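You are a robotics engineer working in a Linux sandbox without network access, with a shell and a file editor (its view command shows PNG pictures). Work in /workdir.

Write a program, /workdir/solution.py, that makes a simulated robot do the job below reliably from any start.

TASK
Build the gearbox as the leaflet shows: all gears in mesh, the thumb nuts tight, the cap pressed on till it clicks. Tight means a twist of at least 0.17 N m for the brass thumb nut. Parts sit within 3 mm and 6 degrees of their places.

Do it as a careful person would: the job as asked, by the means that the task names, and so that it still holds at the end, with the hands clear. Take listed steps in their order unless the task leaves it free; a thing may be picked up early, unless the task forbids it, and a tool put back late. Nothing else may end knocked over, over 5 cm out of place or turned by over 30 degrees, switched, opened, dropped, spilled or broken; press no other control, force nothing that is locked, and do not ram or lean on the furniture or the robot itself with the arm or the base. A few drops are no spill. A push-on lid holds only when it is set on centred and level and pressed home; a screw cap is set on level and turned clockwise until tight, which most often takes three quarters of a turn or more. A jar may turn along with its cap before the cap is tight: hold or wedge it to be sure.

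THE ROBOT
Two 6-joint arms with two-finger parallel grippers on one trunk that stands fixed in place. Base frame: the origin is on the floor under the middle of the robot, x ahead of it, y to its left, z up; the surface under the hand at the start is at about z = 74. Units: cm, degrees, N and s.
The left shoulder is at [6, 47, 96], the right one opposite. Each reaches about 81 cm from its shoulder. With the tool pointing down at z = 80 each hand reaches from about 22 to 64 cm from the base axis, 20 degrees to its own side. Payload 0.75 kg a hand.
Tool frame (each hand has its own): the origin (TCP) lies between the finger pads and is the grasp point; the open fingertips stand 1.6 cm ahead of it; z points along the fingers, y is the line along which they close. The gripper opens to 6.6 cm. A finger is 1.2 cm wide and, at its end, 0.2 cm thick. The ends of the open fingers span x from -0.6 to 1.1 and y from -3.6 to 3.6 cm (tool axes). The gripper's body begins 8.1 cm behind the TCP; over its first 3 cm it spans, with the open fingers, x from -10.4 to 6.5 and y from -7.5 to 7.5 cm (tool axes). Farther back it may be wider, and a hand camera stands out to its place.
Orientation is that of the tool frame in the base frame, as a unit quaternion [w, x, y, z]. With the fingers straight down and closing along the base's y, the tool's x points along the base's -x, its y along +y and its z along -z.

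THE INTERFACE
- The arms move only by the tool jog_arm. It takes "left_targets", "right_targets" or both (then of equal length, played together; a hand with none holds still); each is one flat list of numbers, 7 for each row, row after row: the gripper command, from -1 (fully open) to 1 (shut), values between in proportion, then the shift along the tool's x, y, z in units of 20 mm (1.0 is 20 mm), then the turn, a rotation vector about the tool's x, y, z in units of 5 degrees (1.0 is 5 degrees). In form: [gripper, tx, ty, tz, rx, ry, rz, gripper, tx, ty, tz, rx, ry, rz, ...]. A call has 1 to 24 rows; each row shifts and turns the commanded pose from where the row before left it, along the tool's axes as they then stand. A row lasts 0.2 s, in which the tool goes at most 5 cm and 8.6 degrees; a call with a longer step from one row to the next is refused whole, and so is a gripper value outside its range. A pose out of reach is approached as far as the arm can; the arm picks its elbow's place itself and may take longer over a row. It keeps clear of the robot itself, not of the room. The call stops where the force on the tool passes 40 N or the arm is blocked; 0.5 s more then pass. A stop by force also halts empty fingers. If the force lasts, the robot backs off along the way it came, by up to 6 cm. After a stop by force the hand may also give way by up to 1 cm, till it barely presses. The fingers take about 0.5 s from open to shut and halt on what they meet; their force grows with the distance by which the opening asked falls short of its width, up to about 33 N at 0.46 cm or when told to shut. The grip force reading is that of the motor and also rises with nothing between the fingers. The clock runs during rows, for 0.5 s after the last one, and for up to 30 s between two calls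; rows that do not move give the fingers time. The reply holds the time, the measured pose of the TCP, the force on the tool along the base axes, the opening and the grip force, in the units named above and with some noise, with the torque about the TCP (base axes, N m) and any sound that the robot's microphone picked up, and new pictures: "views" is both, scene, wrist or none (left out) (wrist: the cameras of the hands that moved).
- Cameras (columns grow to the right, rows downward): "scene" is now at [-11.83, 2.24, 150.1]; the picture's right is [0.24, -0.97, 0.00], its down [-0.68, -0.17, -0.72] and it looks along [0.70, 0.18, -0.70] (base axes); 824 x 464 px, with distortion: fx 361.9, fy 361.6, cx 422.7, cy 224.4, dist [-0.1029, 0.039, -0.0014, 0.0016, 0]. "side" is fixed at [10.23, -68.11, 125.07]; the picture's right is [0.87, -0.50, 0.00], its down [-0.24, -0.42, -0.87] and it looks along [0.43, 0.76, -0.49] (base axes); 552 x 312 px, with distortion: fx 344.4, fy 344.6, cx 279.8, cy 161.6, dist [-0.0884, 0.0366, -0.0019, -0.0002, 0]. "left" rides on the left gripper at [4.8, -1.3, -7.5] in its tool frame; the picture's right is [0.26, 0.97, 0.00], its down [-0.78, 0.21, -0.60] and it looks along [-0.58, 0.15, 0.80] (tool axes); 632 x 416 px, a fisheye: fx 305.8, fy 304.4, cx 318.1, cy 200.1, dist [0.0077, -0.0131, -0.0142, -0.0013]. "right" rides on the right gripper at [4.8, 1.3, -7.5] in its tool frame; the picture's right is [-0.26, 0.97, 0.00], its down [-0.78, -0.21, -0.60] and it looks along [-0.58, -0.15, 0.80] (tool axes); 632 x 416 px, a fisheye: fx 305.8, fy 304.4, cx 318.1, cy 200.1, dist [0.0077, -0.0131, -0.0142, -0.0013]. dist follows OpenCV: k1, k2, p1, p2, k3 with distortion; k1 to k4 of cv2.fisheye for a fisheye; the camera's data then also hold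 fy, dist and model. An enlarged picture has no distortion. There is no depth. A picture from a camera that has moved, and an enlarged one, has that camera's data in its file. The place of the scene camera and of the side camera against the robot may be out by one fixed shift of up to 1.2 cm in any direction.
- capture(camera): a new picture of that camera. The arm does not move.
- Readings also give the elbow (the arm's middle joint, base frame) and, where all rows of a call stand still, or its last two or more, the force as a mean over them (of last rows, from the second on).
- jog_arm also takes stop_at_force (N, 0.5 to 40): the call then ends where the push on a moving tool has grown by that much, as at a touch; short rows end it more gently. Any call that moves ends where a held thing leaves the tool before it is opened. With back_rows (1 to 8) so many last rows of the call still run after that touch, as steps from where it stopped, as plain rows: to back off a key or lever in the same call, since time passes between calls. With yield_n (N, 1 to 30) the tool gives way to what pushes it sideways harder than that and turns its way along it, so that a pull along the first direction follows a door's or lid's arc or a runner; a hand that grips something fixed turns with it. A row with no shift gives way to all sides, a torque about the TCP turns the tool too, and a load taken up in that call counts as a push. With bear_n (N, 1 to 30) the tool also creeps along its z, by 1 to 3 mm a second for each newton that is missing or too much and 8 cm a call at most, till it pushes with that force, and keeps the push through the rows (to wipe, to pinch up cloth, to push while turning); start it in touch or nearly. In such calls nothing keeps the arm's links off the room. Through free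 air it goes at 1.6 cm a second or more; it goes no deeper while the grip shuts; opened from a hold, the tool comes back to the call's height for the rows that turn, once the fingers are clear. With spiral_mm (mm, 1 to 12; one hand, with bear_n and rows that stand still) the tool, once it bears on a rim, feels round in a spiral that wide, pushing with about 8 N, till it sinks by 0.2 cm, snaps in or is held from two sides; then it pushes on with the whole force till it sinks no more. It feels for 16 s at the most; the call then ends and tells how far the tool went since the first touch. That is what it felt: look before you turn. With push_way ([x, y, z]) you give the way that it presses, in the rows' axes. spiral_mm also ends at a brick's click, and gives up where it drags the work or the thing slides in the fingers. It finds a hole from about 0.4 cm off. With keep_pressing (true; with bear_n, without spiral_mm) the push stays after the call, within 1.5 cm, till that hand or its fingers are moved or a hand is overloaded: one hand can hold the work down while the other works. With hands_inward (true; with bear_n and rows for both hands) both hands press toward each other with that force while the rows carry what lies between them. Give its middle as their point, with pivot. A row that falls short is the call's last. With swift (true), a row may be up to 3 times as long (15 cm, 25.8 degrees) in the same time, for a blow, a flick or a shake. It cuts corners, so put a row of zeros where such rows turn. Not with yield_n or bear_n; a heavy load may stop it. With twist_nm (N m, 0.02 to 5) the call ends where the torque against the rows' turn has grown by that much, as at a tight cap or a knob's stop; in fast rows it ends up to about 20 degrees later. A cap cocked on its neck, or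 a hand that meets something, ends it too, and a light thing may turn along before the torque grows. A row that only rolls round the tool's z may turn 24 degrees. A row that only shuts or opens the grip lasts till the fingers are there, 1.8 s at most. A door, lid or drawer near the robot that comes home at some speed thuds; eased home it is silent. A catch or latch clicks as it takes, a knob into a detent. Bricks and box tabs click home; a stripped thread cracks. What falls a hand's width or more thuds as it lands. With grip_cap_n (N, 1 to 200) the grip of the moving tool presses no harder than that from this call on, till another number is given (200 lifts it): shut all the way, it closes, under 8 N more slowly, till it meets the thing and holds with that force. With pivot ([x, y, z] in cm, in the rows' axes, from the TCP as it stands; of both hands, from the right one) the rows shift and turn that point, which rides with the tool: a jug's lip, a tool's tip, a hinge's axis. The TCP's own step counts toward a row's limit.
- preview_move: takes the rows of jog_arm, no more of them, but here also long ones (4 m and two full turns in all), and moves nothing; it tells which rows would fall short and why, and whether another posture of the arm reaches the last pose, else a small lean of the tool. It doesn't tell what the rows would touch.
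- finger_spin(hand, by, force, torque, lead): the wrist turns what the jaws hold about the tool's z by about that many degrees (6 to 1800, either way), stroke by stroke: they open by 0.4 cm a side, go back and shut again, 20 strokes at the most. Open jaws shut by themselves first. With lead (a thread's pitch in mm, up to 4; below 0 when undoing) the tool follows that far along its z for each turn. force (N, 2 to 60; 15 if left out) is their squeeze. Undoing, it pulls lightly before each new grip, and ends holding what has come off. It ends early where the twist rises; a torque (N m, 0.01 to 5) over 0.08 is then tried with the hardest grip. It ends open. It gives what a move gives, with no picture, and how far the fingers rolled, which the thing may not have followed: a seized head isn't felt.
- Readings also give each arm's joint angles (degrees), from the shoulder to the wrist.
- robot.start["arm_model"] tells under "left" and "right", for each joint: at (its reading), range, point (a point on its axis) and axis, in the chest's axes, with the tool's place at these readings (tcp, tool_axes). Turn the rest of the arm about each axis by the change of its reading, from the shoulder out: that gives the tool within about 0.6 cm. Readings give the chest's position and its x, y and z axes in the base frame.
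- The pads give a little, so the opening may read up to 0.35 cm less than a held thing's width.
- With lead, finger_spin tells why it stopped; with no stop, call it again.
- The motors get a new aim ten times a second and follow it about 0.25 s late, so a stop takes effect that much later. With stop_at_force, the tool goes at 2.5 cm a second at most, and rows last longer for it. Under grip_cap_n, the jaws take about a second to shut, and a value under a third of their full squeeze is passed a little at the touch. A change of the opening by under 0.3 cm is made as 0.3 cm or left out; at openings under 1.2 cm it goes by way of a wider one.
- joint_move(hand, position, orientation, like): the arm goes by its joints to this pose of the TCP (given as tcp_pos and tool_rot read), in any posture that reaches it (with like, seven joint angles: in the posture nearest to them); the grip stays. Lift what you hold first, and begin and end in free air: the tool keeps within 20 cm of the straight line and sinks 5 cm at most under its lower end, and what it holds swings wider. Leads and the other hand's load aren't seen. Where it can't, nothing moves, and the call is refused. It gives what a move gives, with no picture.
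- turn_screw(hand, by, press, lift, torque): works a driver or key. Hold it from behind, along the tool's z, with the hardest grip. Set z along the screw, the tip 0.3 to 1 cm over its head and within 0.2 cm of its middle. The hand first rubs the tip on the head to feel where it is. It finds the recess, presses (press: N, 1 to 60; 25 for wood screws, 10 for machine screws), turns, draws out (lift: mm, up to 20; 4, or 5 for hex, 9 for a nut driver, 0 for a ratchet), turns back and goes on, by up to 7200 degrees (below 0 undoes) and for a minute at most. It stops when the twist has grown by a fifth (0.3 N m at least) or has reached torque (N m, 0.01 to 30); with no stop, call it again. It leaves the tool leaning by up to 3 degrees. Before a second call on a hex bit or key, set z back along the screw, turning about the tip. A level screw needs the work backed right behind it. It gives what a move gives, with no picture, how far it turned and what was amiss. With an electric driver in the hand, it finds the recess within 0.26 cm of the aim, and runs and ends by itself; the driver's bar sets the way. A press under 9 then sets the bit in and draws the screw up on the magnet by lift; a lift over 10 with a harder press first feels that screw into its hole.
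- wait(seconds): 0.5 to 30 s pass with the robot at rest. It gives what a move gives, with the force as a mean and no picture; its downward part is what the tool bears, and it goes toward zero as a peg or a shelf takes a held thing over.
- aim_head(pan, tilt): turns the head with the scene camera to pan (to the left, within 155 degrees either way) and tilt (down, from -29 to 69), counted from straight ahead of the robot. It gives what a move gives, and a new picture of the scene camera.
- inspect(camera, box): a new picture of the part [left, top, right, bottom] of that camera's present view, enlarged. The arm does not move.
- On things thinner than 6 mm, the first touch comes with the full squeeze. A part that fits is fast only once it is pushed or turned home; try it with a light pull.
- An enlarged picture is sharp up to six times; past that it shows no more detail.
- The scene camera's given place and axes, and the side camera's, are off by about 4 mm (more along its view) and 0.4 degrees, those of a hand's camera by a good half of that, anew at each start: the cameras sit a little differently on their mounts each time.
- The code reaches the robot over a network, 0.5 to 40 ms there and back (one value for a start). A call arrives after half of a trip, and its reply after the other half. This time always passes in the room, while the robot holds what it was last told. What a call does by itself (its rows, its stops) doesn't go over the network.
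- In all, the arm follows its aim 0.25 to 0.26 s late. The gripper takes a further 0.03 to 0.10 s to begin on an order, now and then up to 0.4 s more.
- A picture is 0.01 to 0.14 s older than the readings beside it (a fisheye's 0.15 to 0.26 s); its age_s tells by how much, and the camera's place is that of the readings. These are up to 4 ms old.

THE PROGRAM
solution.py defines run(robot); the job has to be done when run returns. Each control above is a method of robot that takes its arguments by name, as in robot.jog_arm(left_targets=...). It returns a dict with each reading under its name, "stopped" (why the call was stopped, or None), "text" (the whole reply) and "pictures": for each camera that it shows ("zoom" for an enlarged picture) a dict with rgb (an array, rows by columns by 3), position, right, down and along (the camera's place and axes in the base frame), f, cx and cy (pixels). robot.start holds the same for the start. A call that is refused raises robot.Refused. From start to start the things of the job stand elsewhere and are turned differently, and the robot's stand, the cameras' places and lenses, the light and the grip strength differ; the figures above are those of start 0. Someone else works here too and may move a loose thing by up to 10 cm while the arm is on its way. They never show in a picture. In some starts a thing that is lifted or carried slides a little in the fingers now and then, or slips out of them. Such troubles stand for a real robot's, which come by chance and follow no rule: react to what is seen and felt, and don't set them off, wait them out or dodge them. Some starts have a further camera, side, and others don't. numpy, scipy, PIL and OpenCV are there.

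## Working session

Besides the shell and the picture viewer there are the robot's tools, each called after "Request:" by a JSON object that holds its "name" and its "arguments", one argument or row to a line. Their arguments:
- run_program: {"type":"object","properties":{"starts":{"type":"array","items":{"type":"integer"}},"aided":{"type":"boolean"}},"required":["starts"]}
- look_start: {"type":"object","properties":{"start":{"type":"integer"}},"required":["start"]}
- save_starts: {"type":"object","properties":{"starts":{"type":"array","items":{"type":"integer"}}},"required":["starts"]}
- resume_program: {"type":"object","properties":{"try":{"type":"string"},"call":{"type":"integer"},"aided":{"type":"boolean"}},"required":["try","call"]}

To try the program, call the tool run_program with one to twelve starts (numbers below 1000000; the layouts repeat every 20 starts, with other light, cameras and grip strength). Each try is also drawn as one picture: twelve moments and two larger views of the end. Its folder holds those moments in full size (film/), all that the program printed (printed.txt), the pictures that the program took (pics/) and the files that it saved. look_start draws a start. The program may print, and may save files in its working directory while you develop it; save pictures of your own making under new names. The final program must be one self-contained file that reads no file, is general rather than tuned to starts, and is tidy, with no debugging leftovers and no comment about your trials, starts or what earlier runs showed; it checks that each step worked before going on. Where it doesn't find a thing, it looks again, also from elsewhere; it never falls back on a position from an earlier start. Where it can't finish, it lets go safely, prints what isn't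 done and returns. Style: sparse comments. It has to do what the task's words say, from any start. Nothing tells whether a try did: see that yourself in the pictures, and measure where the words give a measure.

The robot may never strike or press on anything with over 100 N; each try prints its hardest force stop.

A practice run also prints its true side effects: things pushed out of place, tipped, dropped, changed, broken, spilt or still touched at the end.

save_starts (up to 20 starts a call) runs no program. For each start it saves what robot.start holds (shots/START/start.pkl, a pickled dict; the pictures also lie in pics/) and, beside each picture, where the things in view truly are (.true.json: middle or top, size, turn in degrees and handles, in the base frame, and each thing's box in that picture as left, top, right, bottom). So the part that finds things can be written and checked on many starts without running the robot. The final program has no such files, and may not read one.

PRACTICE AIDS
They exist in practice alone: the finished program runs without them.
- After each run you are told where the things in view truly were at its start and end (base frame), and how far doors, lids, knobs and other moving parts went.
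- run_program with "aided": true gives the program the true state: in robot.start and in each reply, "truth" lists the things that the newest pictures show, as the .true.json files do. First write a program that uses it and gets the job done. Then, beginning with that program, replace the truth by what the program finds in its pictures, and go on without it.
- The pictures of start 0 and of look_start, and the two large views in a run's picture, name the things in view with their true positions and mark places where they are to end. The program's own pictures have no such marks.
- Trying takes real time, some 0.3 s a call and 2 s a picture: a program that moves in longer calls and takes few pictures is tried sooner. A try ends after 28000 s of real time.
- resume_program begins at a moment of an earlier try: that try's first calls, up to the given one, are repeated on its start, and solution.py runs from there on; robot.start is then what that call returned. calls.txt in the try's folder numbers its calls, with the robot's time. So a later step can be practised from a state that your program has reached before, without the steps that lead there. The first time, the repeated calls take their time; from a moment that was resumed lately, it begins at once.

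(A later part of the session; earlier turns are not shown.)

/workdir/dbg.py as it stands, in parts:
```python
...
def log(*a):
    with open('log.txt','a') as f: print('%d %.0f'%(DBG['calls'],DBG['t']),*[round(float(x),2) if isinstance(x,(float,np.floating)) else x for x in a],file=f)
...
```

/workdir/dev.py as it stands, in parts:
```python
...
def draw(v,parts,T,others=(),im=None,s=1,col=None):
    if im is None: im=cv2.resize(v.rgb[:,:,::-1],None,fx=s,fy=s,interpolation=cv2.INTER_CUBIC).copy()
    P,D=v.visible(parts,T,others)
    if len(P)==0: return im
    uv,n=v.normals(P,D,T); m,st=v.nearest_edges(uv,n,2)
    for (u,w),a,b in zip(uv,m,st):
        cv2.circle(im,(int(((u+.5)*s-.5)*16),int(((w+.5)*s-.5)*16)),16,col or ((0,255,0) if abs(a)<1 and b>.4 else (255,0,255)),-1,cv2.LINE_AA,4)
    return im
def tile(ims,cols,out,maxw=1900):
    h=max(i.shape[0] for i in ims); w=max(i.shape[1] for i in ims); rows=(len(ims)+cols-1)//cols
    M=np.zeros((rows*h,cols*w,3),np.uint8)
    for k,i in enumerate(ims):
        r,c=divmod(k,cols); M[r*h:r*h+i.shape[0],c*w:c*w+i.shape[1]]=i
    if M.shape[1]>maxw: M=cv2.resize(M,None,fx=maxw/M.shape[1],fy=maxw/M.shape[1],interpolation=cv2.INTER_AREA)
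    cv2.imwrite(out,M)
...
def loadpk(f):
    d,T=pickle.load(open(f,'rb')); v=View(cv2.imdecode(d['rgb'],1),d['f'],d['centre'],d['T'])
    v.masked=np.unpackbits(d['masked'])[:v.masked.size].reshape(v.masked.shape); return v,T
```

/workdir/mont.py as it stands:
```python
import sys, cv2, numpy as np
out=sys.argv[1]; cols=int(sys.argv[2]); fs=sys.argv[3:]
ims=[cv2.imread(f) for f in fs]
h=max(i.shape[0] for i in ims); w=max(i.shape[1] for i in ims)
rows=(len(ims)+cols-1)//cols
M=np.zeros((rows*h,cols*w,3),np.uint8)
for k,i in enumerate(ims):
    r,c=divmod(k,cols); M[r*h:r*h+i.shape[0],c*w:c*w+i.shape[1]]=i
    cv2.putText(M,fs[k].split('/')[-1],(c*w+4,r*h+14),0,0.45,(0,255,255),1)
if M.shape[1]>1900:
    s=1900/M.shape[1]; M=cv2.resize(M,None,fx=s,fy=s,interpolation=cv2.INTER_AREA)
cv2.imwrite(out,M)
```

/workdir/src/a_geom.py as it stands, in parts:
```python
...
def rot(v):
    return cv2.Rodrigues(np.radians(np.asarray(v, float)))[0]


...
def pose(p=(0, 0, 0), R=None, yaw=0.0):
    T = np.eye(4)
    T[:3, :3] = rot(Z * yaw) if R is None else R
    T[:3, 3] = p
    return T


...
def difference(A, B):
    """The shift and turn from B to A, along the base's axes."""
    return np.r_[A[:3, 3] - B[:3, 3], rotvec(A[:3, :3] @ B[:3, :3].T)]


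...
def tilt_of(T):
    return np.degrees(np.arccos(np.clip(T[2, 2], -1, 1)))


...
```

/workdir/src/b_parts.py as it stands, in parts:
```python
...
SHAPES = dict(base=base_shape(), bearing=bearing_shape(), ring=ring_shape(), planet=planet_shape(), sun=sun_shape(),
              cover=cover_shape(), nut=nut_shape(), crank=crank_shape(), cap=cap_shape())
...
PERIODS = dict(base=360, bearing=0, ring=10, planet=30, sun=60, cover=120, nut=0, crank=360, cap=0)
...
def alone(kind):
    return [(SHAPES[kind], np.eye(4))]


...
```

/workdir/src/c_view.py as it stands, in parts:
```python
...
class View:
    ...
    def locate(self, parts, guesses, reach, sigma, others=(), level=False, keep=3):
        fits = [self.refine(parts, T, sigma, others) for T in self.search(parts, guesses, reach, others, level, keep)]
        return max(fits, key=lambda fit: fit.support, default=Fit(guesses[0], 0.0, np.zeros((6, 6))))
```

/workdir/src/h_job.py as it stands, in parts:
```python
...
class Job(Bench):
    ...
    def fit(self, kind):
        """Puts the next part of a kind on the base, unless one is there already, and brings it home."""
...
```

```bash
cd /workdir && mkdir -p bak && cp -r src bak/src_038 && free -m | head -2; cat > lg.sh <<'EOF'
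#!/bin/sh
# lg.sh run_start [from] [to]
awk -v a=${2:-0} -v b=${3:-99999} '$1>=a && $1<=b' runs/$1*/log.txt | grep -v -E "^[0-9]+ [0-9]+  +(line|${4:-zzz})" | cut -c1-${W:-200}
EOF
./lg.sh 038_start120 0 296 "lower|TRUE|dip|gap" | cut -c1-170; ls runs/038_start120 runs/038_start120/film
```

```text
               total        used        free      shared  buff/cache   available
Mem:            3984         298        3749          13         121        3686
24 28 calibrated left 4 0.73 [ 1.24  0.15 -0.14 -4.01 -0.66 -6.07  0.32 -0.27 -0.38 -0.07  0.07 -0.08  0.06 -0.16 -0.  ] [  52.41    1.67   74.08 -103.97]
24 28  travel left [ 20.  40. 105.] level 89.0
40 48 calibrated right 4 0.89 [ 0.47  0.17 -0.02 -1.92 -0.66 -3.03 -0.06 -0.1  -0.24  0.12 -0.02  0.14 -0.02  0.22 -0.02] [  52.38    1.43   74.14 -103.99]
40 48  travel right [ 20. -40. 105.] level 88.7
48 53  find_base 0.81 0.81 [ 0.25 -0.74 -0.06 -0.05 -0.02 -0.26] [ 0.24 -0.74 -0.05 -0.05 -0.01 -0.27]
48 53  find_base 0.81 0.81 [ 0.   -0.   -0.   -0.04 -0.01 -0.02] [ 0.   -0.   -0.   -0.03 -0.01  0.01]
48 53 survey [('ring', [53.4, 27.1]), ('cover', [49.9, -17.5]), ('sun', [40.9, 20.7]), ('crank', [33.4, 16.8]), ('planet', [32.9, 5.6]), ('planet', [30.7, 26.6]), ('plane
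48 53 station [(np.float64(12.1), [37.0, 2.0]), (np.float64(12.8), [38.0, 2.0]), (np.float64(13.4), [36.0, 2.0])]
48 53 RELAY planet [47. 17.] 0.99
48 53 PICK planet [32.87  5.61 74.14] cost 0.0 left lean 0.0 stretch 49.33 50.86
48 53  travel left [33.06  5.38 81.59] level 81.6
51 64  spot planet 0.62 [ 0.05  0.03  0.05  0.02  0.04 -0.03]
61 73  travel left [47.26 16.8  79.14] level 80.5
64 76  hand planet 0.55 2.04 [-0.03 -0.01  0.01 -0.04  0.07  0.08]
72 84 RELAY nut [28. 14.] 0.73
72 84 PICK nut [40.14 11.78 74.14] cost 0.0 left lean 0.0 stretch 49.06 39.64
72 84  travel left [40.35 11.57 80.49] level 80.5
75 87  spot nut 0.55 [ 0.09 -0.02  0.04 -0.   -0.01  0.  ]
79 91  travel left [28.23 13.59 77.88] level 77.9
82 94  hand nut 0.54 2.27 [-0.02  0.   -0.   -0.25  0.14 -0.2 ]
91 103  travel left [ 20.  40. 105.] level 80.6
99 107  find_base 0.81 0.81 [ 0.    0.   -0.   -0.03 -0.01  0.01] [ 0.    0.   -0.   -0.03 -0.01  0.01]
99 107 survey [('ring', [53.4, 27.1]), ('cover', [49.9, -17.5]), ('sun', [40.9, 20.7]), ('crank', [33.4, 16.8]), ('planet', [47.0, 16.9]), ('planet', [30.7, 26.6]), ('pla
99 107 station [(np.float64(8.1), [37.0, 2.0]), (np.float64(8.8), [38.0, 2.0]), (np.float64(9.4), [36.0, 2.0])]
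99 107 DRAG 1.01 left lean 20.0 width 1.29 [-15.38   0.57   0.  ]
99 107  travel left [48.12  2.62 83.58] level 83.6
102 117  base 0.69 [ 0.01 -0.03 -0.12]
106 124   STOPPED jog_arm stopped in row 15 (left hand): the held thing left the tool; the commanded pose is now the measured one
106 124 SETBACK stopped in row 15 (left hand): the held thing left the tool; the commanded pose is now the measured one
110 129  travel left [ 20.  40. 105.] level 84.0
119 134  find_base 0.1 0.79 [ 3.23  0.28 -0.    0.    0.    3.06] [-10.74   1.35   0.    -0.01   0.02  16.39]
119 134 survey [('ring', [53.4, 27.1]), ('cover', [49.9, -17.5]), ('sun', [40.9, 20.7]), ('crank', [33.3, 16.8]), ('planet', [47.0, 16.9]), ('planet', [30.7, 26.6]), ('pl
119 134 station [(np.float64(11.6), [40.0, 0.0]), (np.float64(12.7), [41.0, 0.0]), (np.float64(12.9), [40.0, -1.0])]
119 134 DRAG 1.14 left lean 7.0 width 1.29 [-1.66 -2.75  0.  ]
119 134  travel left [37.51  2.5  83.52] level 83.5
122 144  base 0.69 [ 0.04  0.01 -0.1 ]
138 161  base 0.67 [-0.14 -0.02  1.2 ]
138 161 station [(np.float64(9.0), [39.8, -0.2]), (np.float64(12.7), [40.0, 0.0]), (np.float64(13.2), [40.0, -1.0])]
138 161 plan bearing 0.53
138 161 PICK bearing [30.22 -6.82 75.34] cost 0.53 right lean 0.0 stretch 47.0 54.15
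138 161  travel left [ 20.  40. 105.] level 81.5
139 167  travel right [30.49 -6.67 81.49] level 81.5
142 172  spot bearing 0.73 [ 0.05  0.19 -0.08 -0.02  0.02  0.  ]
152 180  travel right [38.33 -3.41 80.78] level 78.2
155 183  hand bearing 0.7 2.05 [-0.   -0.01 -0.06  0.23  0.3  -0.  ]
157 184  base 0.71 [-0.1   0.14  0.21]
176 200  base 0.7 [ 0.03 -0.01  0.  ]
176 200  measure bearing 0.8 [ 0.03  0.03  0.77 -0.32  0.37 -0.  ]
177 202  travel right [38.37 -3.28 81.08] level 81.1
195 217  pressed [-0.35  1.53 -0.41]
199 220  base 0.74 [ 0.01 -0.03 -0.09]
199 220  measure bearing 0.8 [ 0.04 -0.01 -0.11  0.19  0.9   0.  ]
199 220 plan bearing 0.67
199 220 PICK bearing [ 32.02 -11.91  75.34] cost 0.67 right lean 14.0 stretch 38.66 54.16
199 220  travel right [ 31.98 -11.99  81.62] level 81.6
202 225  spot bearing 0.81 [-0.1  -0.1  -0.14 -0.02  0.04  0.  ]
206 229  travel right [37.71  2.92 81.12] level 83.8
209 232  hand bearing 0.73 2.05 [-0.04 -0.02 -0.01 -0.03 -0.35 -0.77]
211 233  base 0.68 [0.   0.06 0.05]
232 251  base 0.73 [ 0.16  0.03 -0.41]
232 251  measure bearing 0.67 [ 0.02  0.01  0.84 -0.25  0.46 -0.  ]
233 253  travel right [38.22  3.38 81.25] level 81.3
247 264  pressed [1.33 2.84 8.19]
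251 267  base 0.74 [ 0.01  0.01 -0.03]
251 267  measure bearing 0.76 [ 0.05  0.01  0.68 -8.15  3.08 -0.18]
252 269  travel right [38.22  3.4  81.06] level 81.1
275 289  pressed [ 0.08  2.15 -0.27]
279 292  base 0.74 [-0.02  0.01  0.06]
279 292  measure bearing 0.69 [ 0.02  0.01 -0.07 -0.03  0.28 -0.  ]
279 292 plan bearing 1.34
279 292 PICK bearing [ 33.83 -17.    75.34] cost 1.34 right lean 14.0 stretch 36.04 55.37
279 292  travel right [ 33.79 -17.08  81.62] level 83.6
282 297  spot bearing 0.72 [ 0.01 -0.12 -0.2  -0.03  0.06  0.  ]
291 304  travel right [43.43  0.18 81.12] level 80.0
294 307  hand bearing 0.79 2.05 [-0.03 -0.02  0.02  0.06 -0.45  0.1 ]
296 308  base None [0. 0. 0.]
296 308 SETBACK the base is not where it was
runs/038_start120:
calls.txt
cp_0138_base.pkl
cp_0199_bearing.pkl
cp_0279_bearing.pkl
film
film.png
log.txt
pics
printed.txt
s
solution.py

runs/038_start120/film:
00_0s.png
01_28s.png
02_53s.png
03_80s.png
04_106s.png
05_132s.png
06_160s.png
07_202s.png
08_250s.png
09_312s.png
10_365s.png
11_421s.png
```

```bash
cd /workdir && grep -n "SETBACK\|STOPPED\|SHORT\|TEXT\|NOT IN" runs/038_start12[12346]/log.txt | cut -c10-200; ./lg.sh 038_start124 470 570 "lower|TRUE" | cut -c1-200
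```

```text
start121/log.txt:527:711 829   STOPPED jog_arm stopped in row 5 (left hand): the torque grew by the amount asked; the commanded pose is now the measured one
start121/log.txt:589:812 1014   STOPPED jog_arm stopped in row 5 (right hand): the torque grew by the amount asked; the commanded pose is now the measured one
start121/log.txt:664:944 1250   STOPPED jog_arm stopped in row 12 (left hand): the torque grew by the amount asked; the commanded pose is now the measured one
start121/log.txt:739:1058 1398   TEXT ['heard: snap']
start122/log.txt:327:429 425 SETBACK the planet is not on its seat
start122/log.txt:450:569 576  NOT IN
start122/log.txt:592:774 868   STOPPED jog_arm stopped in row 10 (right hand): the torque grew by the amount asked; the commanded pose is now the measured one
start122/log.txt:653:877 1038   STOPPED jog_arm stopped in row 6 (right hand): the torque grew by the amount asked; the commanded pose is now the measured one
start122/log.txt:725:990 1235   STOPPED jog_arm stopped in row 8 (left hand): the torque grew by the amount asked; the commanded pose is now the measured one
start122/log.txt:729:1020 1262 SETBACK the base is not where it was
start122/log.txt:742:1038 1297 SETBACK the base is not where it was
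start122/log.txt:755:1056 1333 SETBACK the base is not where it was
start122/log.txt:768:1074 1369 SETBACK the base is not where it was
start122/log.txt:781:1092 1406 SETBACK the base is not where it was
start122/log.txt:794:1110 1442 SETBACK the base is not where it was
start123/log.txt:41:89 96   STOPPED jog_arm stopped in row 1 (left hand): the held thing left the tool; the commanded pose is now the measured one
start123/log.txt:42:89 96 SETBACK stopped in row 1 (left hand): the held thing left the tool; the commanded pose is now the measured one
start123/log.txt:95:166 182   STOPPED jog_arm stopped in row 10 (left hand): the held thing left the tool; the commanded pose is now the measured one
start123/log.txt:96:166 182 SETBACK stopped in row 10 (left hand): the held thing left the tool; the commanded pose is now the measured one
start123/log.txt:581:761 852   STOPPED jog_arm stopped in row 6 (right hand): the torque grew by the amount asked; the commanded pose is now the measured one
start123/log.txt:600:804 895 SETBACK the base is not where it was
start123/log.txt:631:850 947 SETBACK the nut has slipped
start123/log.txt:634:856 954 SETBACK the nut has slipped
start123/log.txt:637:862 959 SETBACK the nut has slipped
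start123/log.txt:640:868 965 SETBACK the nut has slipped
start123/log.txt:643:874 971 SETBACK the nut has slipped
start124/log.txt:58:116 132   STOPPED jog_arm stopped in row 7 (right hand): the held thing left the tool; the commanded pose is now the measured one
start124/log.txt:59:116 132 SETBACK stopped in row 7 (right hand): the held thing left the tool; the commanded pose is now the measured one
start124/log.txt:76:143 167   STOPPED jog_arm stopped in row 12 (right hand): the held thing left the tool; the commanded pose is now the measured one
start124/log.txt:77:143 167 SETBACK stopped in row 12 (right hand): the held thing left the tool; the commanded pose is now the measured one
start124/log.txt:442:567 583 SETBACK the sun has slipped
start124/log.txt:445:573 589 SETBACK the sun has slipped
start124/log.txt:448:579 595 SETBACK the sun has slipped
start124/log.txt:451:585 600 SETBACK the sun has slipped
start124/log.txt:454:591 606 SETBACK the sun has slipped
start124/log.txt:457:597 611 SETBACK the sun has slipped
start126/log.txt:493:644 738   STOPPED jog_arm stopped in row 5 (right hand): the torque grew by the amount asked; the commanded pose is now the measured one
start126/log.txt:567:767 943   STOPPED jog_arm stopped in row 6 (left hand): the torque grew by the amount asked; the commanded pose is now the measured one
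start126/log.txt:646:893 1158   STOPPED jog_arm stopped in row 4 (left hand): the torque grew by the amount asked; the commanded pose is now the measured one
start126/log.txt:730:1016 1301   TEXT ['heard: snap']
start126/log.txt:747:1035 1320 SETBACK the cap is not on its seat
start126/log.txt:755:1049 1343 SETBACK the cap is not on its seat
start126/log.txt:763:1064 1368 SETBACK the cap is not on its seat
start126/log.txt:852:1173 1494   STOPPED jog_arm stopped in row 2 (right hand): the force on the tool passed its limit at 40 N (the readings are from after the stop); the commanded pose is no
start126/log.txt:857:1177 1497 SETBACK the cap does not go home
start126/log.txt:865:1191 1521 SETBACK the cap is not on its seat
470 483  hand planet 0.65 2.09 [-0.01 -0.03  0.   -0.05 -0.06  0.07]
472 484  base 0.54 [-0.02  0.   -0.01]
472 484  measure ring 0.8 [-0.   -0.01  0.   -0.03  0.15 -0.  ]
486 496  dip [-0.02 -0.3  -0.35]
493 501  base 0.48 [0.02 0.   0.66]
493 501  measure planet 0.69 [ 0.02 -0.01  0.15  0.43 -0.53 -0.3 ]
493 501 plan planet 0.36
493 501 PICK planet [ 50.11 -16.08  74.05] cost 0.36 right lean 7.0 stretch 51.72 53.24
493 501  travel left [ 20.  40. 105.] level 82.6
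494 507  travel right [ 50.19 -16.01  81.57] level 81.6
497 512  spot planet 0.64 [ 0.06 -0.01  0.07 -0.02  0.01 -0.31]
499 514  dip [2.02 0.27 1.4 ]
500 515  gap 2.09 [1.98 0.17 1.06]
501 516  travel right [38.16 -1.63 82.11] level 85.1
504 519  hand planet 0.57 2.09 [ 0.    0.01 -0.02  0.11 -0.38 -0.04]
506 520  base 0.48 [-0.01  0.06 -0.59]
506 520  measure ring 0.76 [ 0.05 -0.01  0.03  0.01 -0.14 -0.63]
518 530  dip [-0.06 -0.99 -1.81]
525 536  base 0.5 [-0.    0.04  0.03]
525 536  measure planet 0.75 [ 0.01  0.03  0.08 -0.54  0.64 -0.3 ]
525 536 plan planet 1.25
525 536 PICK planet [37.22 21.95 74.05] cost 1.25 left lean 20.0 stretch 34.21 53.5
525 536  travel right [ 20. -40. 105.] level 82.8
526 542  travel left [37.14 22.21 81.64] level 81.6
529 546  spot planet 0.68 [ 0.07 -0.25 -0.   -0.08 -0.02 -0.53]
531 548  dip [ 0.79 -0.31 -0.74]
532 549  gap 2.09 [ 0.66 -0.03 -1.15]
533 550  travel left [43.93  0.04 81.97] level 84.2
536 553  hand planet 0.55 2.09 [-0.01  0.03  0.04 -0.02 -0.47 -0.06]
538 554  base 0.53 [ 0.04 -0.05  0.06]
538 554  measure ring 0.87 [ 0.01 -0.01 -0.01 -0.03 -0.05 -0.15]
545 561  dip [ 0.04  0.46 -1.78]
552 567  base 0.5 [-0.03  0.03  0.28]
552 567  measure planet 0.68 [-0.03  0.    0.04 -0.36 -0.5   2.89]
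552 567 plan sun 0.3
552 567 PICK sun [42.75 17.07 74.05] cost 0.3 left lean 14.0 stretch 42.44 52.9
552 567  travel left [42.67 17.12 83.67] level 81.9
555 572  spot sun 0.71 [ 0.02 -0.14  0.04 -0.04 -0.02 -0.24]
562 578  dip [-0.72  0.13  0.37]
563 579  gap 1.77 [0.4  0.19 0.58]
564 580  travel left [40.49  0.8  84.22] level 84.9
567 583  hand sun 0.33 1.75 [ 0.01 -0.03  0.05 -0.22  0.41 -0.24]
567 583 SETBACK the sun has slipped
570 586  travel left [33.95 16.02 81.32] level 81.3
```

```bash
cd /workdir && ls runs/038_start124/s | tail -8; ls runs/038_start122/s | tail -8; ls runs/038_start123/s | tail -10; python mont.py v/a.png 3 runs/038_start124/s/0567_hand.jpg runs/038_start124/s/0573_hand.jpg runs/038_start122/s/1020_base.jpg runs/038_start122/s/1038_base.jpg runs/038_start123/s/0804_base.jpg runs/038_start123/s/0850_hand.jpg; ./lg.sh 038_start123 761 856 "lower|TRUE" | cut -c1-200
```

```text
0585_hand.jpg
0585_hand.pk
0591_hand.jpg
0591_hand.pk
0597_hand.jpg
0597_hand.pk
0603_hand.jpg
0603_hand.pk
1092_base.jpg
1092_base.pk
1107_base.jpg
1107_base.pk
1107_mnut.jpg
1107_mnut.pk
1110_base.jpg
1110_base.pk
0856_hand.jpg
0856_hand.pk
0862_hand.jpg
0862_hand.pk
0868_hand.jpg
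0868_hand.pk
0874_hand.jpg
0874_hand.pk
0880_hand.jpg
0880_hand.pk
761 852   STOPPED jog_arm stopped in row 6 (right hand): the torque grew by the amount asked; the commanded pose is now the measured one
780 867  twist 0.03 [0.   0.17 0.07 0.08 0.03 0.2  0.15 0.23 0.26 0.26 0.25 0.27] 2.25 25.3 [34.66 -0.67 81.27] [-0.5, -1.3, 7.9]
783 870  travel left [ 20.  40. 105.] level 83.9
788 878  base 0.43 [ 0.22  0.36 -0.11]
788 878  measure nut 0.68 [-0.02 -0.02  0.06  0.88 -0.16 -0.  ]
788 878 plan nut 0.41
788 878 PICK nut [ 40.28 -20.95  74.05] cost 0.41 right lean 14.0 stretch 38.35 52.18
788 878  travel right [ 40.19 -21.    80.52] level 80.5
791 884  spot nut 0.61 [-0.08  0.06  0.05 -0.    0.01 -0.  ]
797 889  dip [-1.48  1.77 -1.13]
798 890  gap 2.23 [-1.47  1.99 -1.27]
799 891  travel right [41.42 -3.71 84.16] level 79.1
802 894  hand nut 0.63 2.23 [-0.02 -0.   -0.01  0.2  -0.42 -0.04]
804 895  base None [0. 0. 0.]
804 895 SETBACK the base is not where it was
807 901  travel right [ 44.93 -13.08  77.9 ] level 77.9
810 904  hand nut 0.63 2.23 [-0.   -0.    0.    0.33  0.04  0.99]
823 918  travel right [ 20. -40. 105.] level 80.7
832 923  find_base 0.59 0.59 [-0.02 -0.04  0.   -0.01 -0.01  0.13] [-0.02 -0.04  0.   -0.01 -0.01  0.13]
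832 923 survey [('crank', [41.5, 19.7]), ('cap', [28.1, -2.0]), ('nut', [45.0, -12.8]), ('nut', [36.7, -28.6])]
832 923 plan nut 0.4
832 923 PICK nut [ 45.02 -12.75  74.07] cost 0.4 right lean 14.0 stretch 47.18 52.18
832 923  travel right [ 44.95 -12.82  80.54] level 80.5
835 934  spot nut 0.58 [-0.08 -0.01  0.04 -0.    0.02  0.  ]
845 942  dip [-1.17 -0.19 -1.5 ]
846 943  gap 2.3 [-1.17 -0.1  -2.02]
847 944  travel right [41.39 -3.76 84.09] level 82.2
850 947  hand nut 0.2 2.28 [-0.33 -0.02 -0.21  0.59  2.26 -0.33]
850 947 SETBACK the nut has slipped
853 951  travel right [ 40.89 -13.12  77.84] level 77.8
856 954  hand nut 0.17 2.28 [-0.3  -0.03 -0.16  0.14  5.79 -0.09]
856 954 SETBACK the nut has slipped
```

View /workdir/v/a.png

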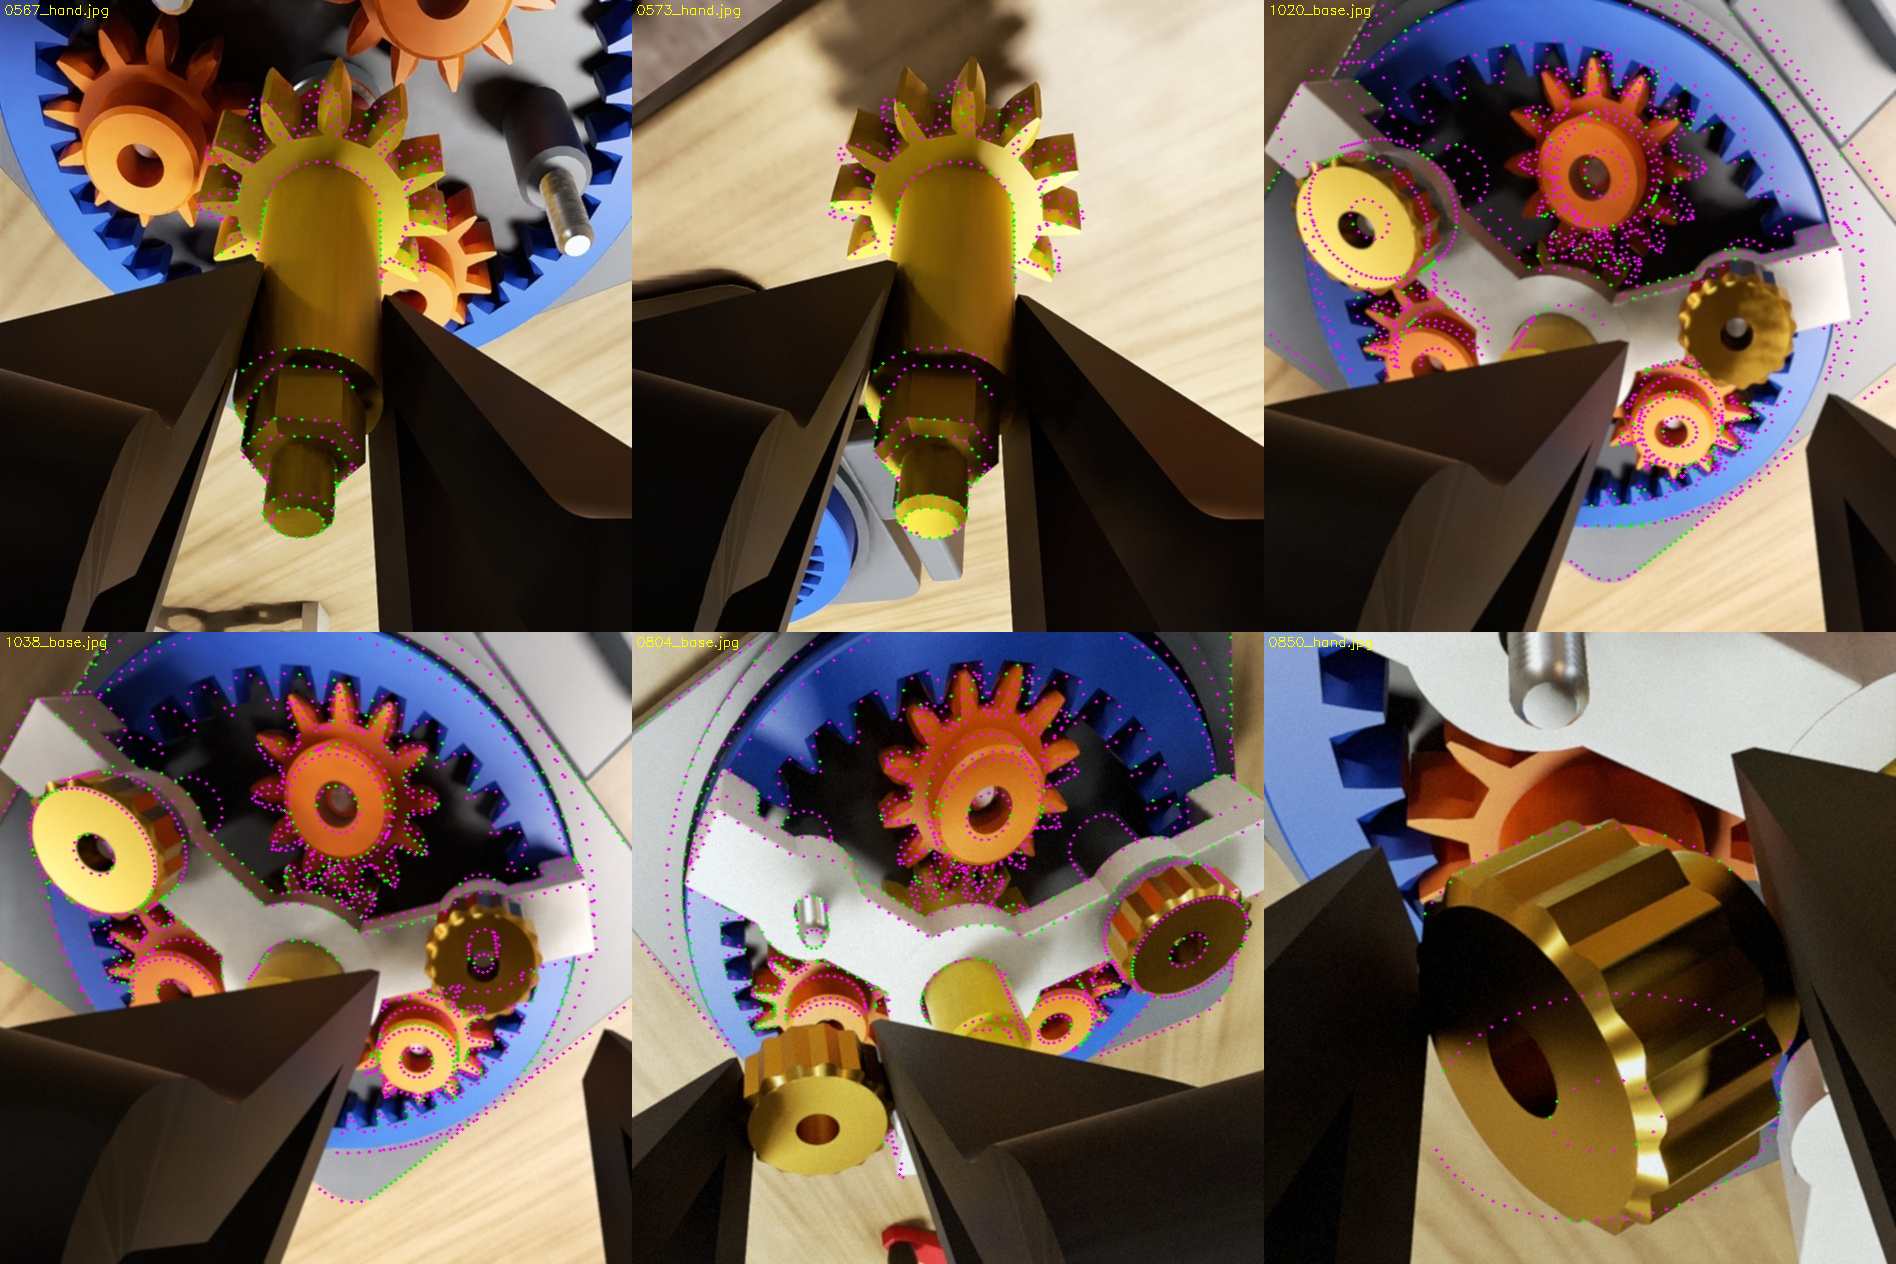

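```bash
cd /workdir && ./lg.sh 038_start123 48 200 "lower|TRUE|travel|dip" | cut -c1-170; echo; ./lg.sh 038_start124 48 200 "lower|TRUE|travel|dip" | cut -c1-170
```

```text
48 50  find_base 0.77 0.77 [-0.29 -0.06 -0.23  0.02  0.07 -0.17] [-0.31 -0.06 -0.2   0.02  0.09 -0.11]
48 50  find_base 0.77 0.77 [-0.    0.    0.    0.01  0.04 -0.04] [-0.    0.    0.    0.01  0.04 -0.04]
48 50 survey [('ring', [52.8, 19.9]), ('cover', [54.8, -17.1]), ('sun', [34.9, 3.1]), ('crank', [40.2, 14.8]), ('planet', [57.6, 32.7]), ('planet', [33.3, 13.8]), ('plane
48 50 station [(np.float64(19.5), [39.0, 2.0]), (np.float64(19.5), [40.0, 1.0]), (np.float64(20.1), [41.0, 0.0])]
48 50 RELAY sun [35. 22.] 0.71
48 50 PICK sun [34.95  3.13 74.05] cost 0.0 left lean 0.0 stretch 53.0 38.72
51 62  spot sun 0.72 [-0.02  0.03  0.05  0.06 -0.04 -0.07]
62 70  gap 1.77 [ 0.77 -0.75  0.85]
66 74  hand sun 0.66 1.77 [-0.02 -0.    0.01 -0.05  0.07  0.03]
75 83 RELAY crank [46.29 31.52] 1.08
75 83 PICK crank [40.17 14.8  74.05] cost 0.34 left lean 0.0 stretch 47.21 43.21
78 86  spot crank 0.7 [-0.   -0.03  0.05  0.04 -0.01 -0.4 ]
87 94  gap 2.44 [0.29 0.22 1.32]
89 96   STOPPED jog_arm stopped in row 1 (left hand): the held thing left the tool; the commanded pose is now the measured one
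89 96 SETBACK stopped in row 1 (left hand): the held thing left the tool; the commanded pose is now the measured one
102 105  find_base 0.77 0.77 [-0.    0.    0.    0.01  0.04 -0.05] [-0.    0.    0.    0.01  0.04  0.  ]
102 105 survey [('ring', [52.8, 19.9]), ('cover', [54.8, -17.1]), ('sun', [35.2, 22.0]), ('crank', [39.8, 15.7]), ('planet', [57.6, 32.7]), ('planet', [33.3, 13.8]), ('pl
102 105 station [(np.float64(17.3), [39.0, 2.0]), (np.float64(17.3), [40.0, 1.0]), (np.float64(17.9), [41.0, 0.0])]
102 105 RELAY crank [41.64 19.8 ] 1.08
102 105 PICK crank [39.83 15.67 74.05] cost 0.06 left lean 0.0 stretch 46.36 45.14
105 114  spot crank 0.7 [ 0.   -0.04  0.05  0.03 -0.02 -0.49]
113 121  gap 2.44 [ 0.31 -0.37 -0.6 ]
117 125  hand crank 0.67 2.42 [-0.01  0.   -0.01 -0.24 -0.35  0.1 ]
125 133 RELAY cap [28. -2.] 1.13
125 133 PICK cap [40.56 -5.62 74.05] cost 0.08 right lean 7.0 stretch 51.75 47.91
129 142  spot cap 0.75 [ 0.    0.04 -0.01  0.03 -0.05  0.  ]
136 148  gap 1.91 [-0.77  0.64  0.77]
140 151  hand cap 0.79 1.91 [-0.09  0.   -0.01  0.2  -1.51 -0.1 ]
155 163  find_base 0.77 0.77 [-0.    0.    0.    0.01  0.05 -0.05] [-0.    0.    0.    0.01  0.04 -0.05]
155 163 survey [('ring', [52.8, 19.9]), ('cover', [54.8, -17.1]), ('sun', [35.2, 22.0]), ('crank', [41.6, 19.7]), ('planet', [57.6, 32.7]), ('planet', [33.3, 13.8]), ('pl
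155 163 station [(np.float64(12.4), [39.0, 2.0]), (np.float64(12.5), [40.0, 1.0]), (np.float64(13.2), [41.0, 0.0])]
155 163 DRAG 1.07 left lean 25.0 width 1.29 [-12.78   1.19   0.  ]
158 173  base 0.72 [-0.03 -0.02 -0.02]
165 179  gap 1.22 [-1.07  0.79 -2.79]
166 182   STOPPED jog_arm stopped in row 10 (left hand): the held thing left the tool; the commanded pose is now the measured one
166 182 SETBACK stopped in row 10 (left hand): the held thing left the tool; the commanded pose is now the measured one
179 192  find_base 0.17 0.77 [-3.32  1.15 -0.   -0.   -0.    3.03] [-7.17  0.68  0.01  0.02  0.04  3.88]
179 192 survey [('ring', [52.8, 19.9]), ('cover', [54.8, -17.1]), ('sun', [35.2, 22.0]), ('crank', [41.5, 19.7]), ('planet', [57.6, 32.7]), ('planet', [33.3, 13.8]), ('pl
179 192 station [(np.float64(10.5), [40.0, 0.0]), (np.float64(11.2), [40.0, -1.0]), (np.float64(12.9), [40.0, 1.0])]
179 192 DRAG 0.63 left lean 14.0 width 1.29 [-4.58 -1.47  0.  ]
182 202  base 0.72 [-0.01  0.01 -0.07]
191 212  gap 1.24 [-1.52 -1.56 -0.15]
199 219  base 0.68 [-0.06 -0.26  1.3 ]
199 219 station [(np.float64(16.4), [39.0, -0.6]), (np.float64(19.5), [39.0, -1.0]), (np.float64(19.7), [39.0, 0.0])]
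199 219 plan bearing 0.49
199 219 PICK bearing [30.52 -7.78 75.25] cost 0.49 right lean 0.0 stretch 46.65 53.73

48 49  find_base 0.75 0.75 [ 0.56 -0.67  0.61  0.01 -0.05 -0.39] [ 0.55 -0.67  0.63  0.   -0.05 -0.39]
48 49  find_base 0.75 0.75 [-0.01  0.    0.01 -0.   -0.03 -0.07] [-0.01  0.    0.01 -0.   -0.03 -0.07]
48 49 survey [('ring', [57.6, 20.4]), ('cover', [54.9, -22.2]), ('sun', [44.3, 22.0]), ('crank', [45.4, 9.1]), ('planet', [37.2, 22.0]), ('planet', [38.6, -3.9]), ('plane
48 49 station [(np.float64(17.9), [40.0, 0.0]), (np.float64(19.2), [40.0, -1.0]), (np.float64(19.3), [40.0, 1.0])]
48 49 RELAY crank [45.9  14.83] 1.55
48 49 PICK crank [45.45  9.12 74.04] cost 0.22 left lean 7.0 stretch 52.71 49.14
51 60  spot crank 0.68 [-0.04 -0.05  0.01  0.03  0.   -0.08]
61 68  gap 2.44 [ 1.08 -1.64  0.66]
65 73  hand crank 0.65 2.42 [ 0.03 -0.01  0.23  0.2   3.63 -0.  ]
74 82 RELAY planet [ 50. -16.] 1.29
74 82 PICK planet [38.58 -3.85 74.04] cost 0.08 right lean 7.0 stretch 51.91 51.67
78 90  spot planet 0.73 [-0.03 -0.02  0.05 -0.01 -0.03  0.1 ]
81 94  gap 2.09 [ 1.08  0.51 -0.39]
85 97  hand planet 0.61 2.09 [-0.    0.02  0.01 -0.06 -0.33 -0.04]
103 112  find_base 0.75 0.75 [-0.01 -0.    0.01 -0.   -0.03 -0.08] [-0.01 -0.    0.01  0.   -0.03 -0.  ]
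103 112 survey [('ring', [57.6, 20.4]), ('cover', [54.9, -22.2]), ('sun', [42.7, 17.1]), ('crank', [46.1, 14.9]), ('planet', [38.8, 15.2]), ('planet', [37.2, 22.0]), ('pl
103 112 station [(np.float64(12.7), [40.0, 0.0]), (np.float64(14.0), [40.0, -1.0]), (np.float64(14.1), [40.0, 1.0])]
103 112 DRAG 1.63 right lean 25.0 width 1.29 [-15.89   2.47   0.  ]
106 122  base 0.74 [-0.04  0.04 -0.04]
115 130  gap 1.22 [-1.63 -1.81 -2.54]
116 132   STOPPED jog_arm stopped in row 7 (right hand): the held thing left the tool; the commanded pose is now the measured one
116 132 SETBACK stopped in row 7 (right hand): the held thing left the tool; the commanded pose is now the measured one
129 143  find_base 0.37 0.78 [-3.47 -0.23  0.   -0.    0.   -6.1 ] [-3.92 -0.22  0.01  0.01 -0.02 -6.41]
129 143 survey [('ring', [57.6, 20.4]), ('cover', [54.9, -22.2]), ('sun', [42.7, 17.1]), ('crank', [46.1, 14.9]), ('planet', [37.2, 22.0]), ('planet', [38.8, 15.2]), ('pl
129 143 station [(np.float64(12.8), [40.0, 1.0]), (np.float64(13.1), [40.0, 0.0]), (np.float64(14.3), [39.0, 0.0])]
129 143 DRAG 1.03 right lean 25.0 width 1.29 [-11.93   3.66   0.  ]
132 153  base 0.73 [-0.02  0.03  0.02]
142 164  gap 1.22 [-0.52 -0.65 -2.08]
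143 167   STOPPED jog_arm stopped in row 12 (right hand): the held thing left the tool; the commanded pose is now the measured one
143 167 SETBACK stopped in row 12 (right hand): the held thing left the tool; the commanded pose is now the measured one
156 178  find_base 0.13 0.38 [-2.91  0.38 -0.   -0.    0.   -2.95] [-8.92  2.06  0.    0.02  0.01 -9.23]
156 178 survey [('ring', [57.6, 20.4]), ('cover', [54.9, -22.2]), ('sun', [42.7, 17.1]), ('crank', [46.1, 14.9]), ('planet', [38.8, 15.2]), ('planet', [37.2, 22.0]), ('pl
156 178 station [(np.float64(12.3), [40.0, 1.0]), (np.float64(12.8), [40.0, 2.0]), (np.float64(13.6), [39.0, 1.0])]
156 178 DRAG 0.61 left lean 14.0 width 1.29 [-2.99  1.57  0.  ]
159 187  base 0.71 [ 0.41 -0.1  -0.01]
168 197  gap 1.22 [ 0.31  0.23 -0.68]
176 204  base 0.68 [ 0.21 -0.25  1.75]
176 204 station [(np.float64(9.9), [40.5, 0.8]), (np.float64(11.9), [40.0, 1.0]), (np.float64(13.4), [39.0, 1.0])]
176 204 plan bearing 0.83
176 204 PICK bearing [ 35.4  -12.24  75.25] cost 0.83 right lean 7.0 stretch 43.39 54.63
180 214  spot bearing 0.79 [ 0.09  0.01 -0.06 -0.02  0.01  0.  ]
189 221  gap 2.07 [-1.51  1.69  1.49]
193 226  hand bearing 0.76 2.07 [-0.02 -0.01 -0.04  0.38 -0.12 -0.03]
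195 227  base 0.67 [-0.05  0.1  -0.08]
```

```bash
cd /workdir && cat dev.py && cat > t20.py <<'EOF'
from dev import *
import time
def broad(view,kind,T0,n=400,seed=0):
    rng=np.random.default_rng(seed); sh=SHAPES[kind]; mid=sh.middle+Z*sh.height/2
    gs=[T0@pose(mid,rot(rng.normal(size=3)*[22,22,15 if PERIODS[kind] else 0]))@pose(-mid) for _ in range(n)]
    return view.locate(alone(kind),gs,0.9,[.3,.3,.4,6,6,6 if PERIODS[kind] else .01],keep=20)
ims=[]
for f,kind in [('runs/038_start124/s/0567_hand.pk','sun'),('runs/038_start124/s/0573_hand.pk','sun'),('runs/038_start123/s/0850_hand.pk','nut'),('runs/038_start123/s/0856_hand.pk','nut')]:
    v,T=loadpk(f); t=time.time(); fit=broad(v,kind,T); print(kind,fit.support,difference(fit.T,T),tilt_of(fit.T),tilt_of(T),time.time()-t)
    ims.append(draw(v,alone(kind),fit.T))
cv2.imwrite('v/a.png',tile(ims,2))
EOF
python t20.py
```

```text
import pickle, json, glob, sys, os, time
for f in [f[9:] for f in sorted(glob.glob('/workdir/src/*.py'))]: exec(open('/workdir/'+f).read())
np.set_printoptions(suppress=True,linewidth=200,precision=2)
def loadpic(f):
    if f.endswith('.pkl'): p=pickle.load(open(f,'rb'))[0]
    else:
        p=json.load(open(f[:-4]+'.json')); p['rgb']=cv2.imread(f)[:,:,::-1].copy()
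    return View(p['rgb'],p['f'],(p['cx'],p['cy']),camera_pose(p))
def darkmask(v):
    m=np.uint8(cv2.GaussianBlur(v.rgb,(0,0),2).max(2)<48)
    m=cv2.morphologyEx(m,cv2.MORPH_OPEN,np.ones((9,9),np.uint8))
    n,l,st,_=cv2.connectedComponentsWithStats(m)
    for i in range(1,n):
        if st[i,4]>8000: v.masked|=np.uint8(l==i)
    v.masked=cv2.dilate(v.masked,np.ones((15,15),np.uint8))
def draw(v,parts,T,others=(),im=None,s=1,col=None):
    if im is None: im=cv2.resize(v.rgb[:,:,::-1],None,fx=s,fy=s,interpolation=cv2.INTER_CUBIC).copy()
    P,D=v.visible(parts,T,others)
    if len(P)==0: return im
    uv,n=v.normals(P,D,T); m,st=v.nearest_edges(uv,n,2)
    for (u,w),a,b in zip(uv,m,st):
        cv2.circle(im,(int(((u+.5)*s-.5)*16),int(((w+.5)*s-.5)*16)),16,col or ((0,255,0) if abs(a)<1 and b>.4 else (255,0,255)),-1,cv2.LINE_AA,4)
    return im
def tile(ims,cols,out,maxw=1900):
    h=max(i.shape[0] for i in ims); w=max(i.shape[1] for i in ims); rows=(len(ims)+cols-1)//cols
    M=np.zeros((rows*h,cols*w,3),np.uint8)
    for k,i in enumerate(ims):
        r,c=divmod(k,cols); M[r*h:r*h+i.shape[0],c*w:c*w+i.shape[1]]=i
    if M.shape[1]>maxw: M=cv2.resize(M,None,fx=maxw/M.shape[1],fy=maxw/M.shape[1],interpolation=cv2.INTER_AREA)
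    cv2.imwrite(out,M)
KIND={'gearbox base':'base','skate bearing':'bearing','ring gear':'ring','planet gear':'planet','sun gear':'sun','three-armed cover':'cover','hand crank':'crank','brass thumb nut':'nut','shaft cap':'cap'}
def true_pose(t):
    k=KIND[t['name']]; p=np.r_[t['centre'][:2],t['foot_top_z'][0]]
    if k=='base': p=p+1.4*heading(t['yaw'])
    if k=='crank': p=p-2.25*heading(t['yaw'])
    if k=='cover': return k,pose(p-1.3*heading(t['yaw']-90),yaw=t['yaw']-90)
    return k,pose(p,yaw=t['yaw'])
I4=np.eye(4)
def loadpk(f):
    d,T=pickle.load(open(f,'rb')); v=View(cv2.imdecode(d['rgb'],1),d['f'],d['centre'],d['T'])
    v.masked=np.unpackbits(d['masked'])[:v.masked.size].reshape(v.masked.shape); return v,T
sun 0.4149819358342433 [ 0.05 -0.05 -0.01 -0.34 -0.17 -8.73] 0.4805348453135223 0.8284483911603634 1.1161918640136719
sun 0.6948511711788281 [ 0.05 -0.02 -0.01  0.01 -0.3  -6.12] 0.9305547908081107 0.6963247425315554 1.0945866107940674
nut 0.24687277876348215 [-0.05  0.61  0.2  47.43 -0.93  0.32] 44.45967376613912 2.9877729125195143 0.4948551654815674
nut 0.3123229413388103 [ -0.05  -1.26   0.09 -44.59  19.94  -2.08] 55.30605118059372 6.645944506659037 0.5123679637908936Traceback (most recent call last):
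  File "/workdir/t20.py", line 11, in <module>
    cv2.imwrite('v/a.png',tile(ims,2))
                          ~~~~^^^^^^^
TypeError: tile() missing 1 required positional argument: 'out'
```

```bash
cd /workdir && cat > t20.py <<'EOF'
from dev import *
import time
def broad(view,kind,T0,n=1500,seed=0):
    rng=np.random.default_rng(seed); sh=SHAPES[kind]; mid=sh.middle+Z*sh.height/2
    gs=[T0@pose(mid,rot(rng.normal(size=3)*[32,32,15 if PERIODS[kind] else 0]))@pose(-mid) for _ in range(n)]
    return view.locate(alone(kind),gs,0.9,[.3,.3,.4,6,6,6 if PERIODS[kind] else .01],keep=40)
ims=[]
for f,kind in [('runs/038_start123/s/0802_hand.pk','nut'),('runs/038_start123/s/0835_spot.pk','nut'),('runs/038_start123/s/0850_hand.pk','nut'),('runs/038_start123/s/0856_hand.pk','nut')]:
    v,T=loadpk(f); t=time.time(); fit=broad(v,kind,T); print(kind,fit.support,difference(fit.T,T),tilt_of(fit.T),tilt_of(T),time.time()-t, v.T[:3,:3].T@fit.T[:3,2], v.T[:3,:3].T@T[:3,2])
    ims.append(draw(v,alone(kind),fit.T))
tile(ims,2,'v/a.png')
EOF
python t20.py; ./lg.sh 038_start123 835 850 zzz; grep -E "^(83[5-9]|84[0-9]) " runs/038_start123/log.txt | grep line; sed -n 845,851p runs/038_start123/calls.txt | cut -c1-600
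```

```text
nut 0.6419540557262184 [ 0.    0.   -0.    0.03 -0.02 -0.01] 1.3609370654673814 1.3333360751828425 1.7776672840118408 [ 0.08  0.76 -0.65] [ 0.08  0.76 -0.65]
nut 0.5794204847165055 [-0.01 -0.    0.   -0.03  0.08 -0.  ] 0.09609685823162309 0.00991447521731677 1.6864604949951172 [ 0.06  0.76 -0.65] [ 0.06  0.75 -0.65]
nut 0.4567202428689585 [   0.2     0.05    0.75   65.71 -101.88    8.6 ] 119.80403026779341 2.9877729125195143 1.6257269382476807 [ 0.4  -0.89 -0.22] [ 0.08  0.78 -0.62]
nut 0.424863200492353 [-0.32  0.79  0.24 48.56 24.78 -5.53] 52.16606806283904 6.645944506659037 1.8848564624786377 [-0.75  0.45 -0.48] [ 0.09  0.82 -0.57]
835 934  spot nut 0.58 [-0.08 -0.01  0.04 -0.    0.02  0.  ]
845 942  dip [-1.17 -0.19 -1.5 ]
846 943  gap 2.3 [-1.17 -0.1  -2.02]
847 944  travel right [41.39 -3.76 84.09] level 82.2
850 947  hand nut 0.2 2.28 [-0.33 -0.02 -0.21  0.59  2.26 -0.33]
850 947 SETBACK the nut has slipped
836 936    line [ 8.22 -4.03] 6.3
837 936    line [ 4.07 -6.01] 5.0
838 937    line [ 1.39 -3.19] 5.1
839 938    line [-0.24 -1.58] 5.1
840 938    line [-0.7  -1.13] 4.9
841 939    line [-0.73 -1.06] 4.7
842 940    line [-0.4   0.32] 3.2
845 941.9 s jog_arm
846 943.0 s jog_arm
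847 944.1 s jog_arm
848 946.5 s jog_arm
849 947.2 s jog_arm
850 947.2 s inspect
851 948.0 s joint_move
```

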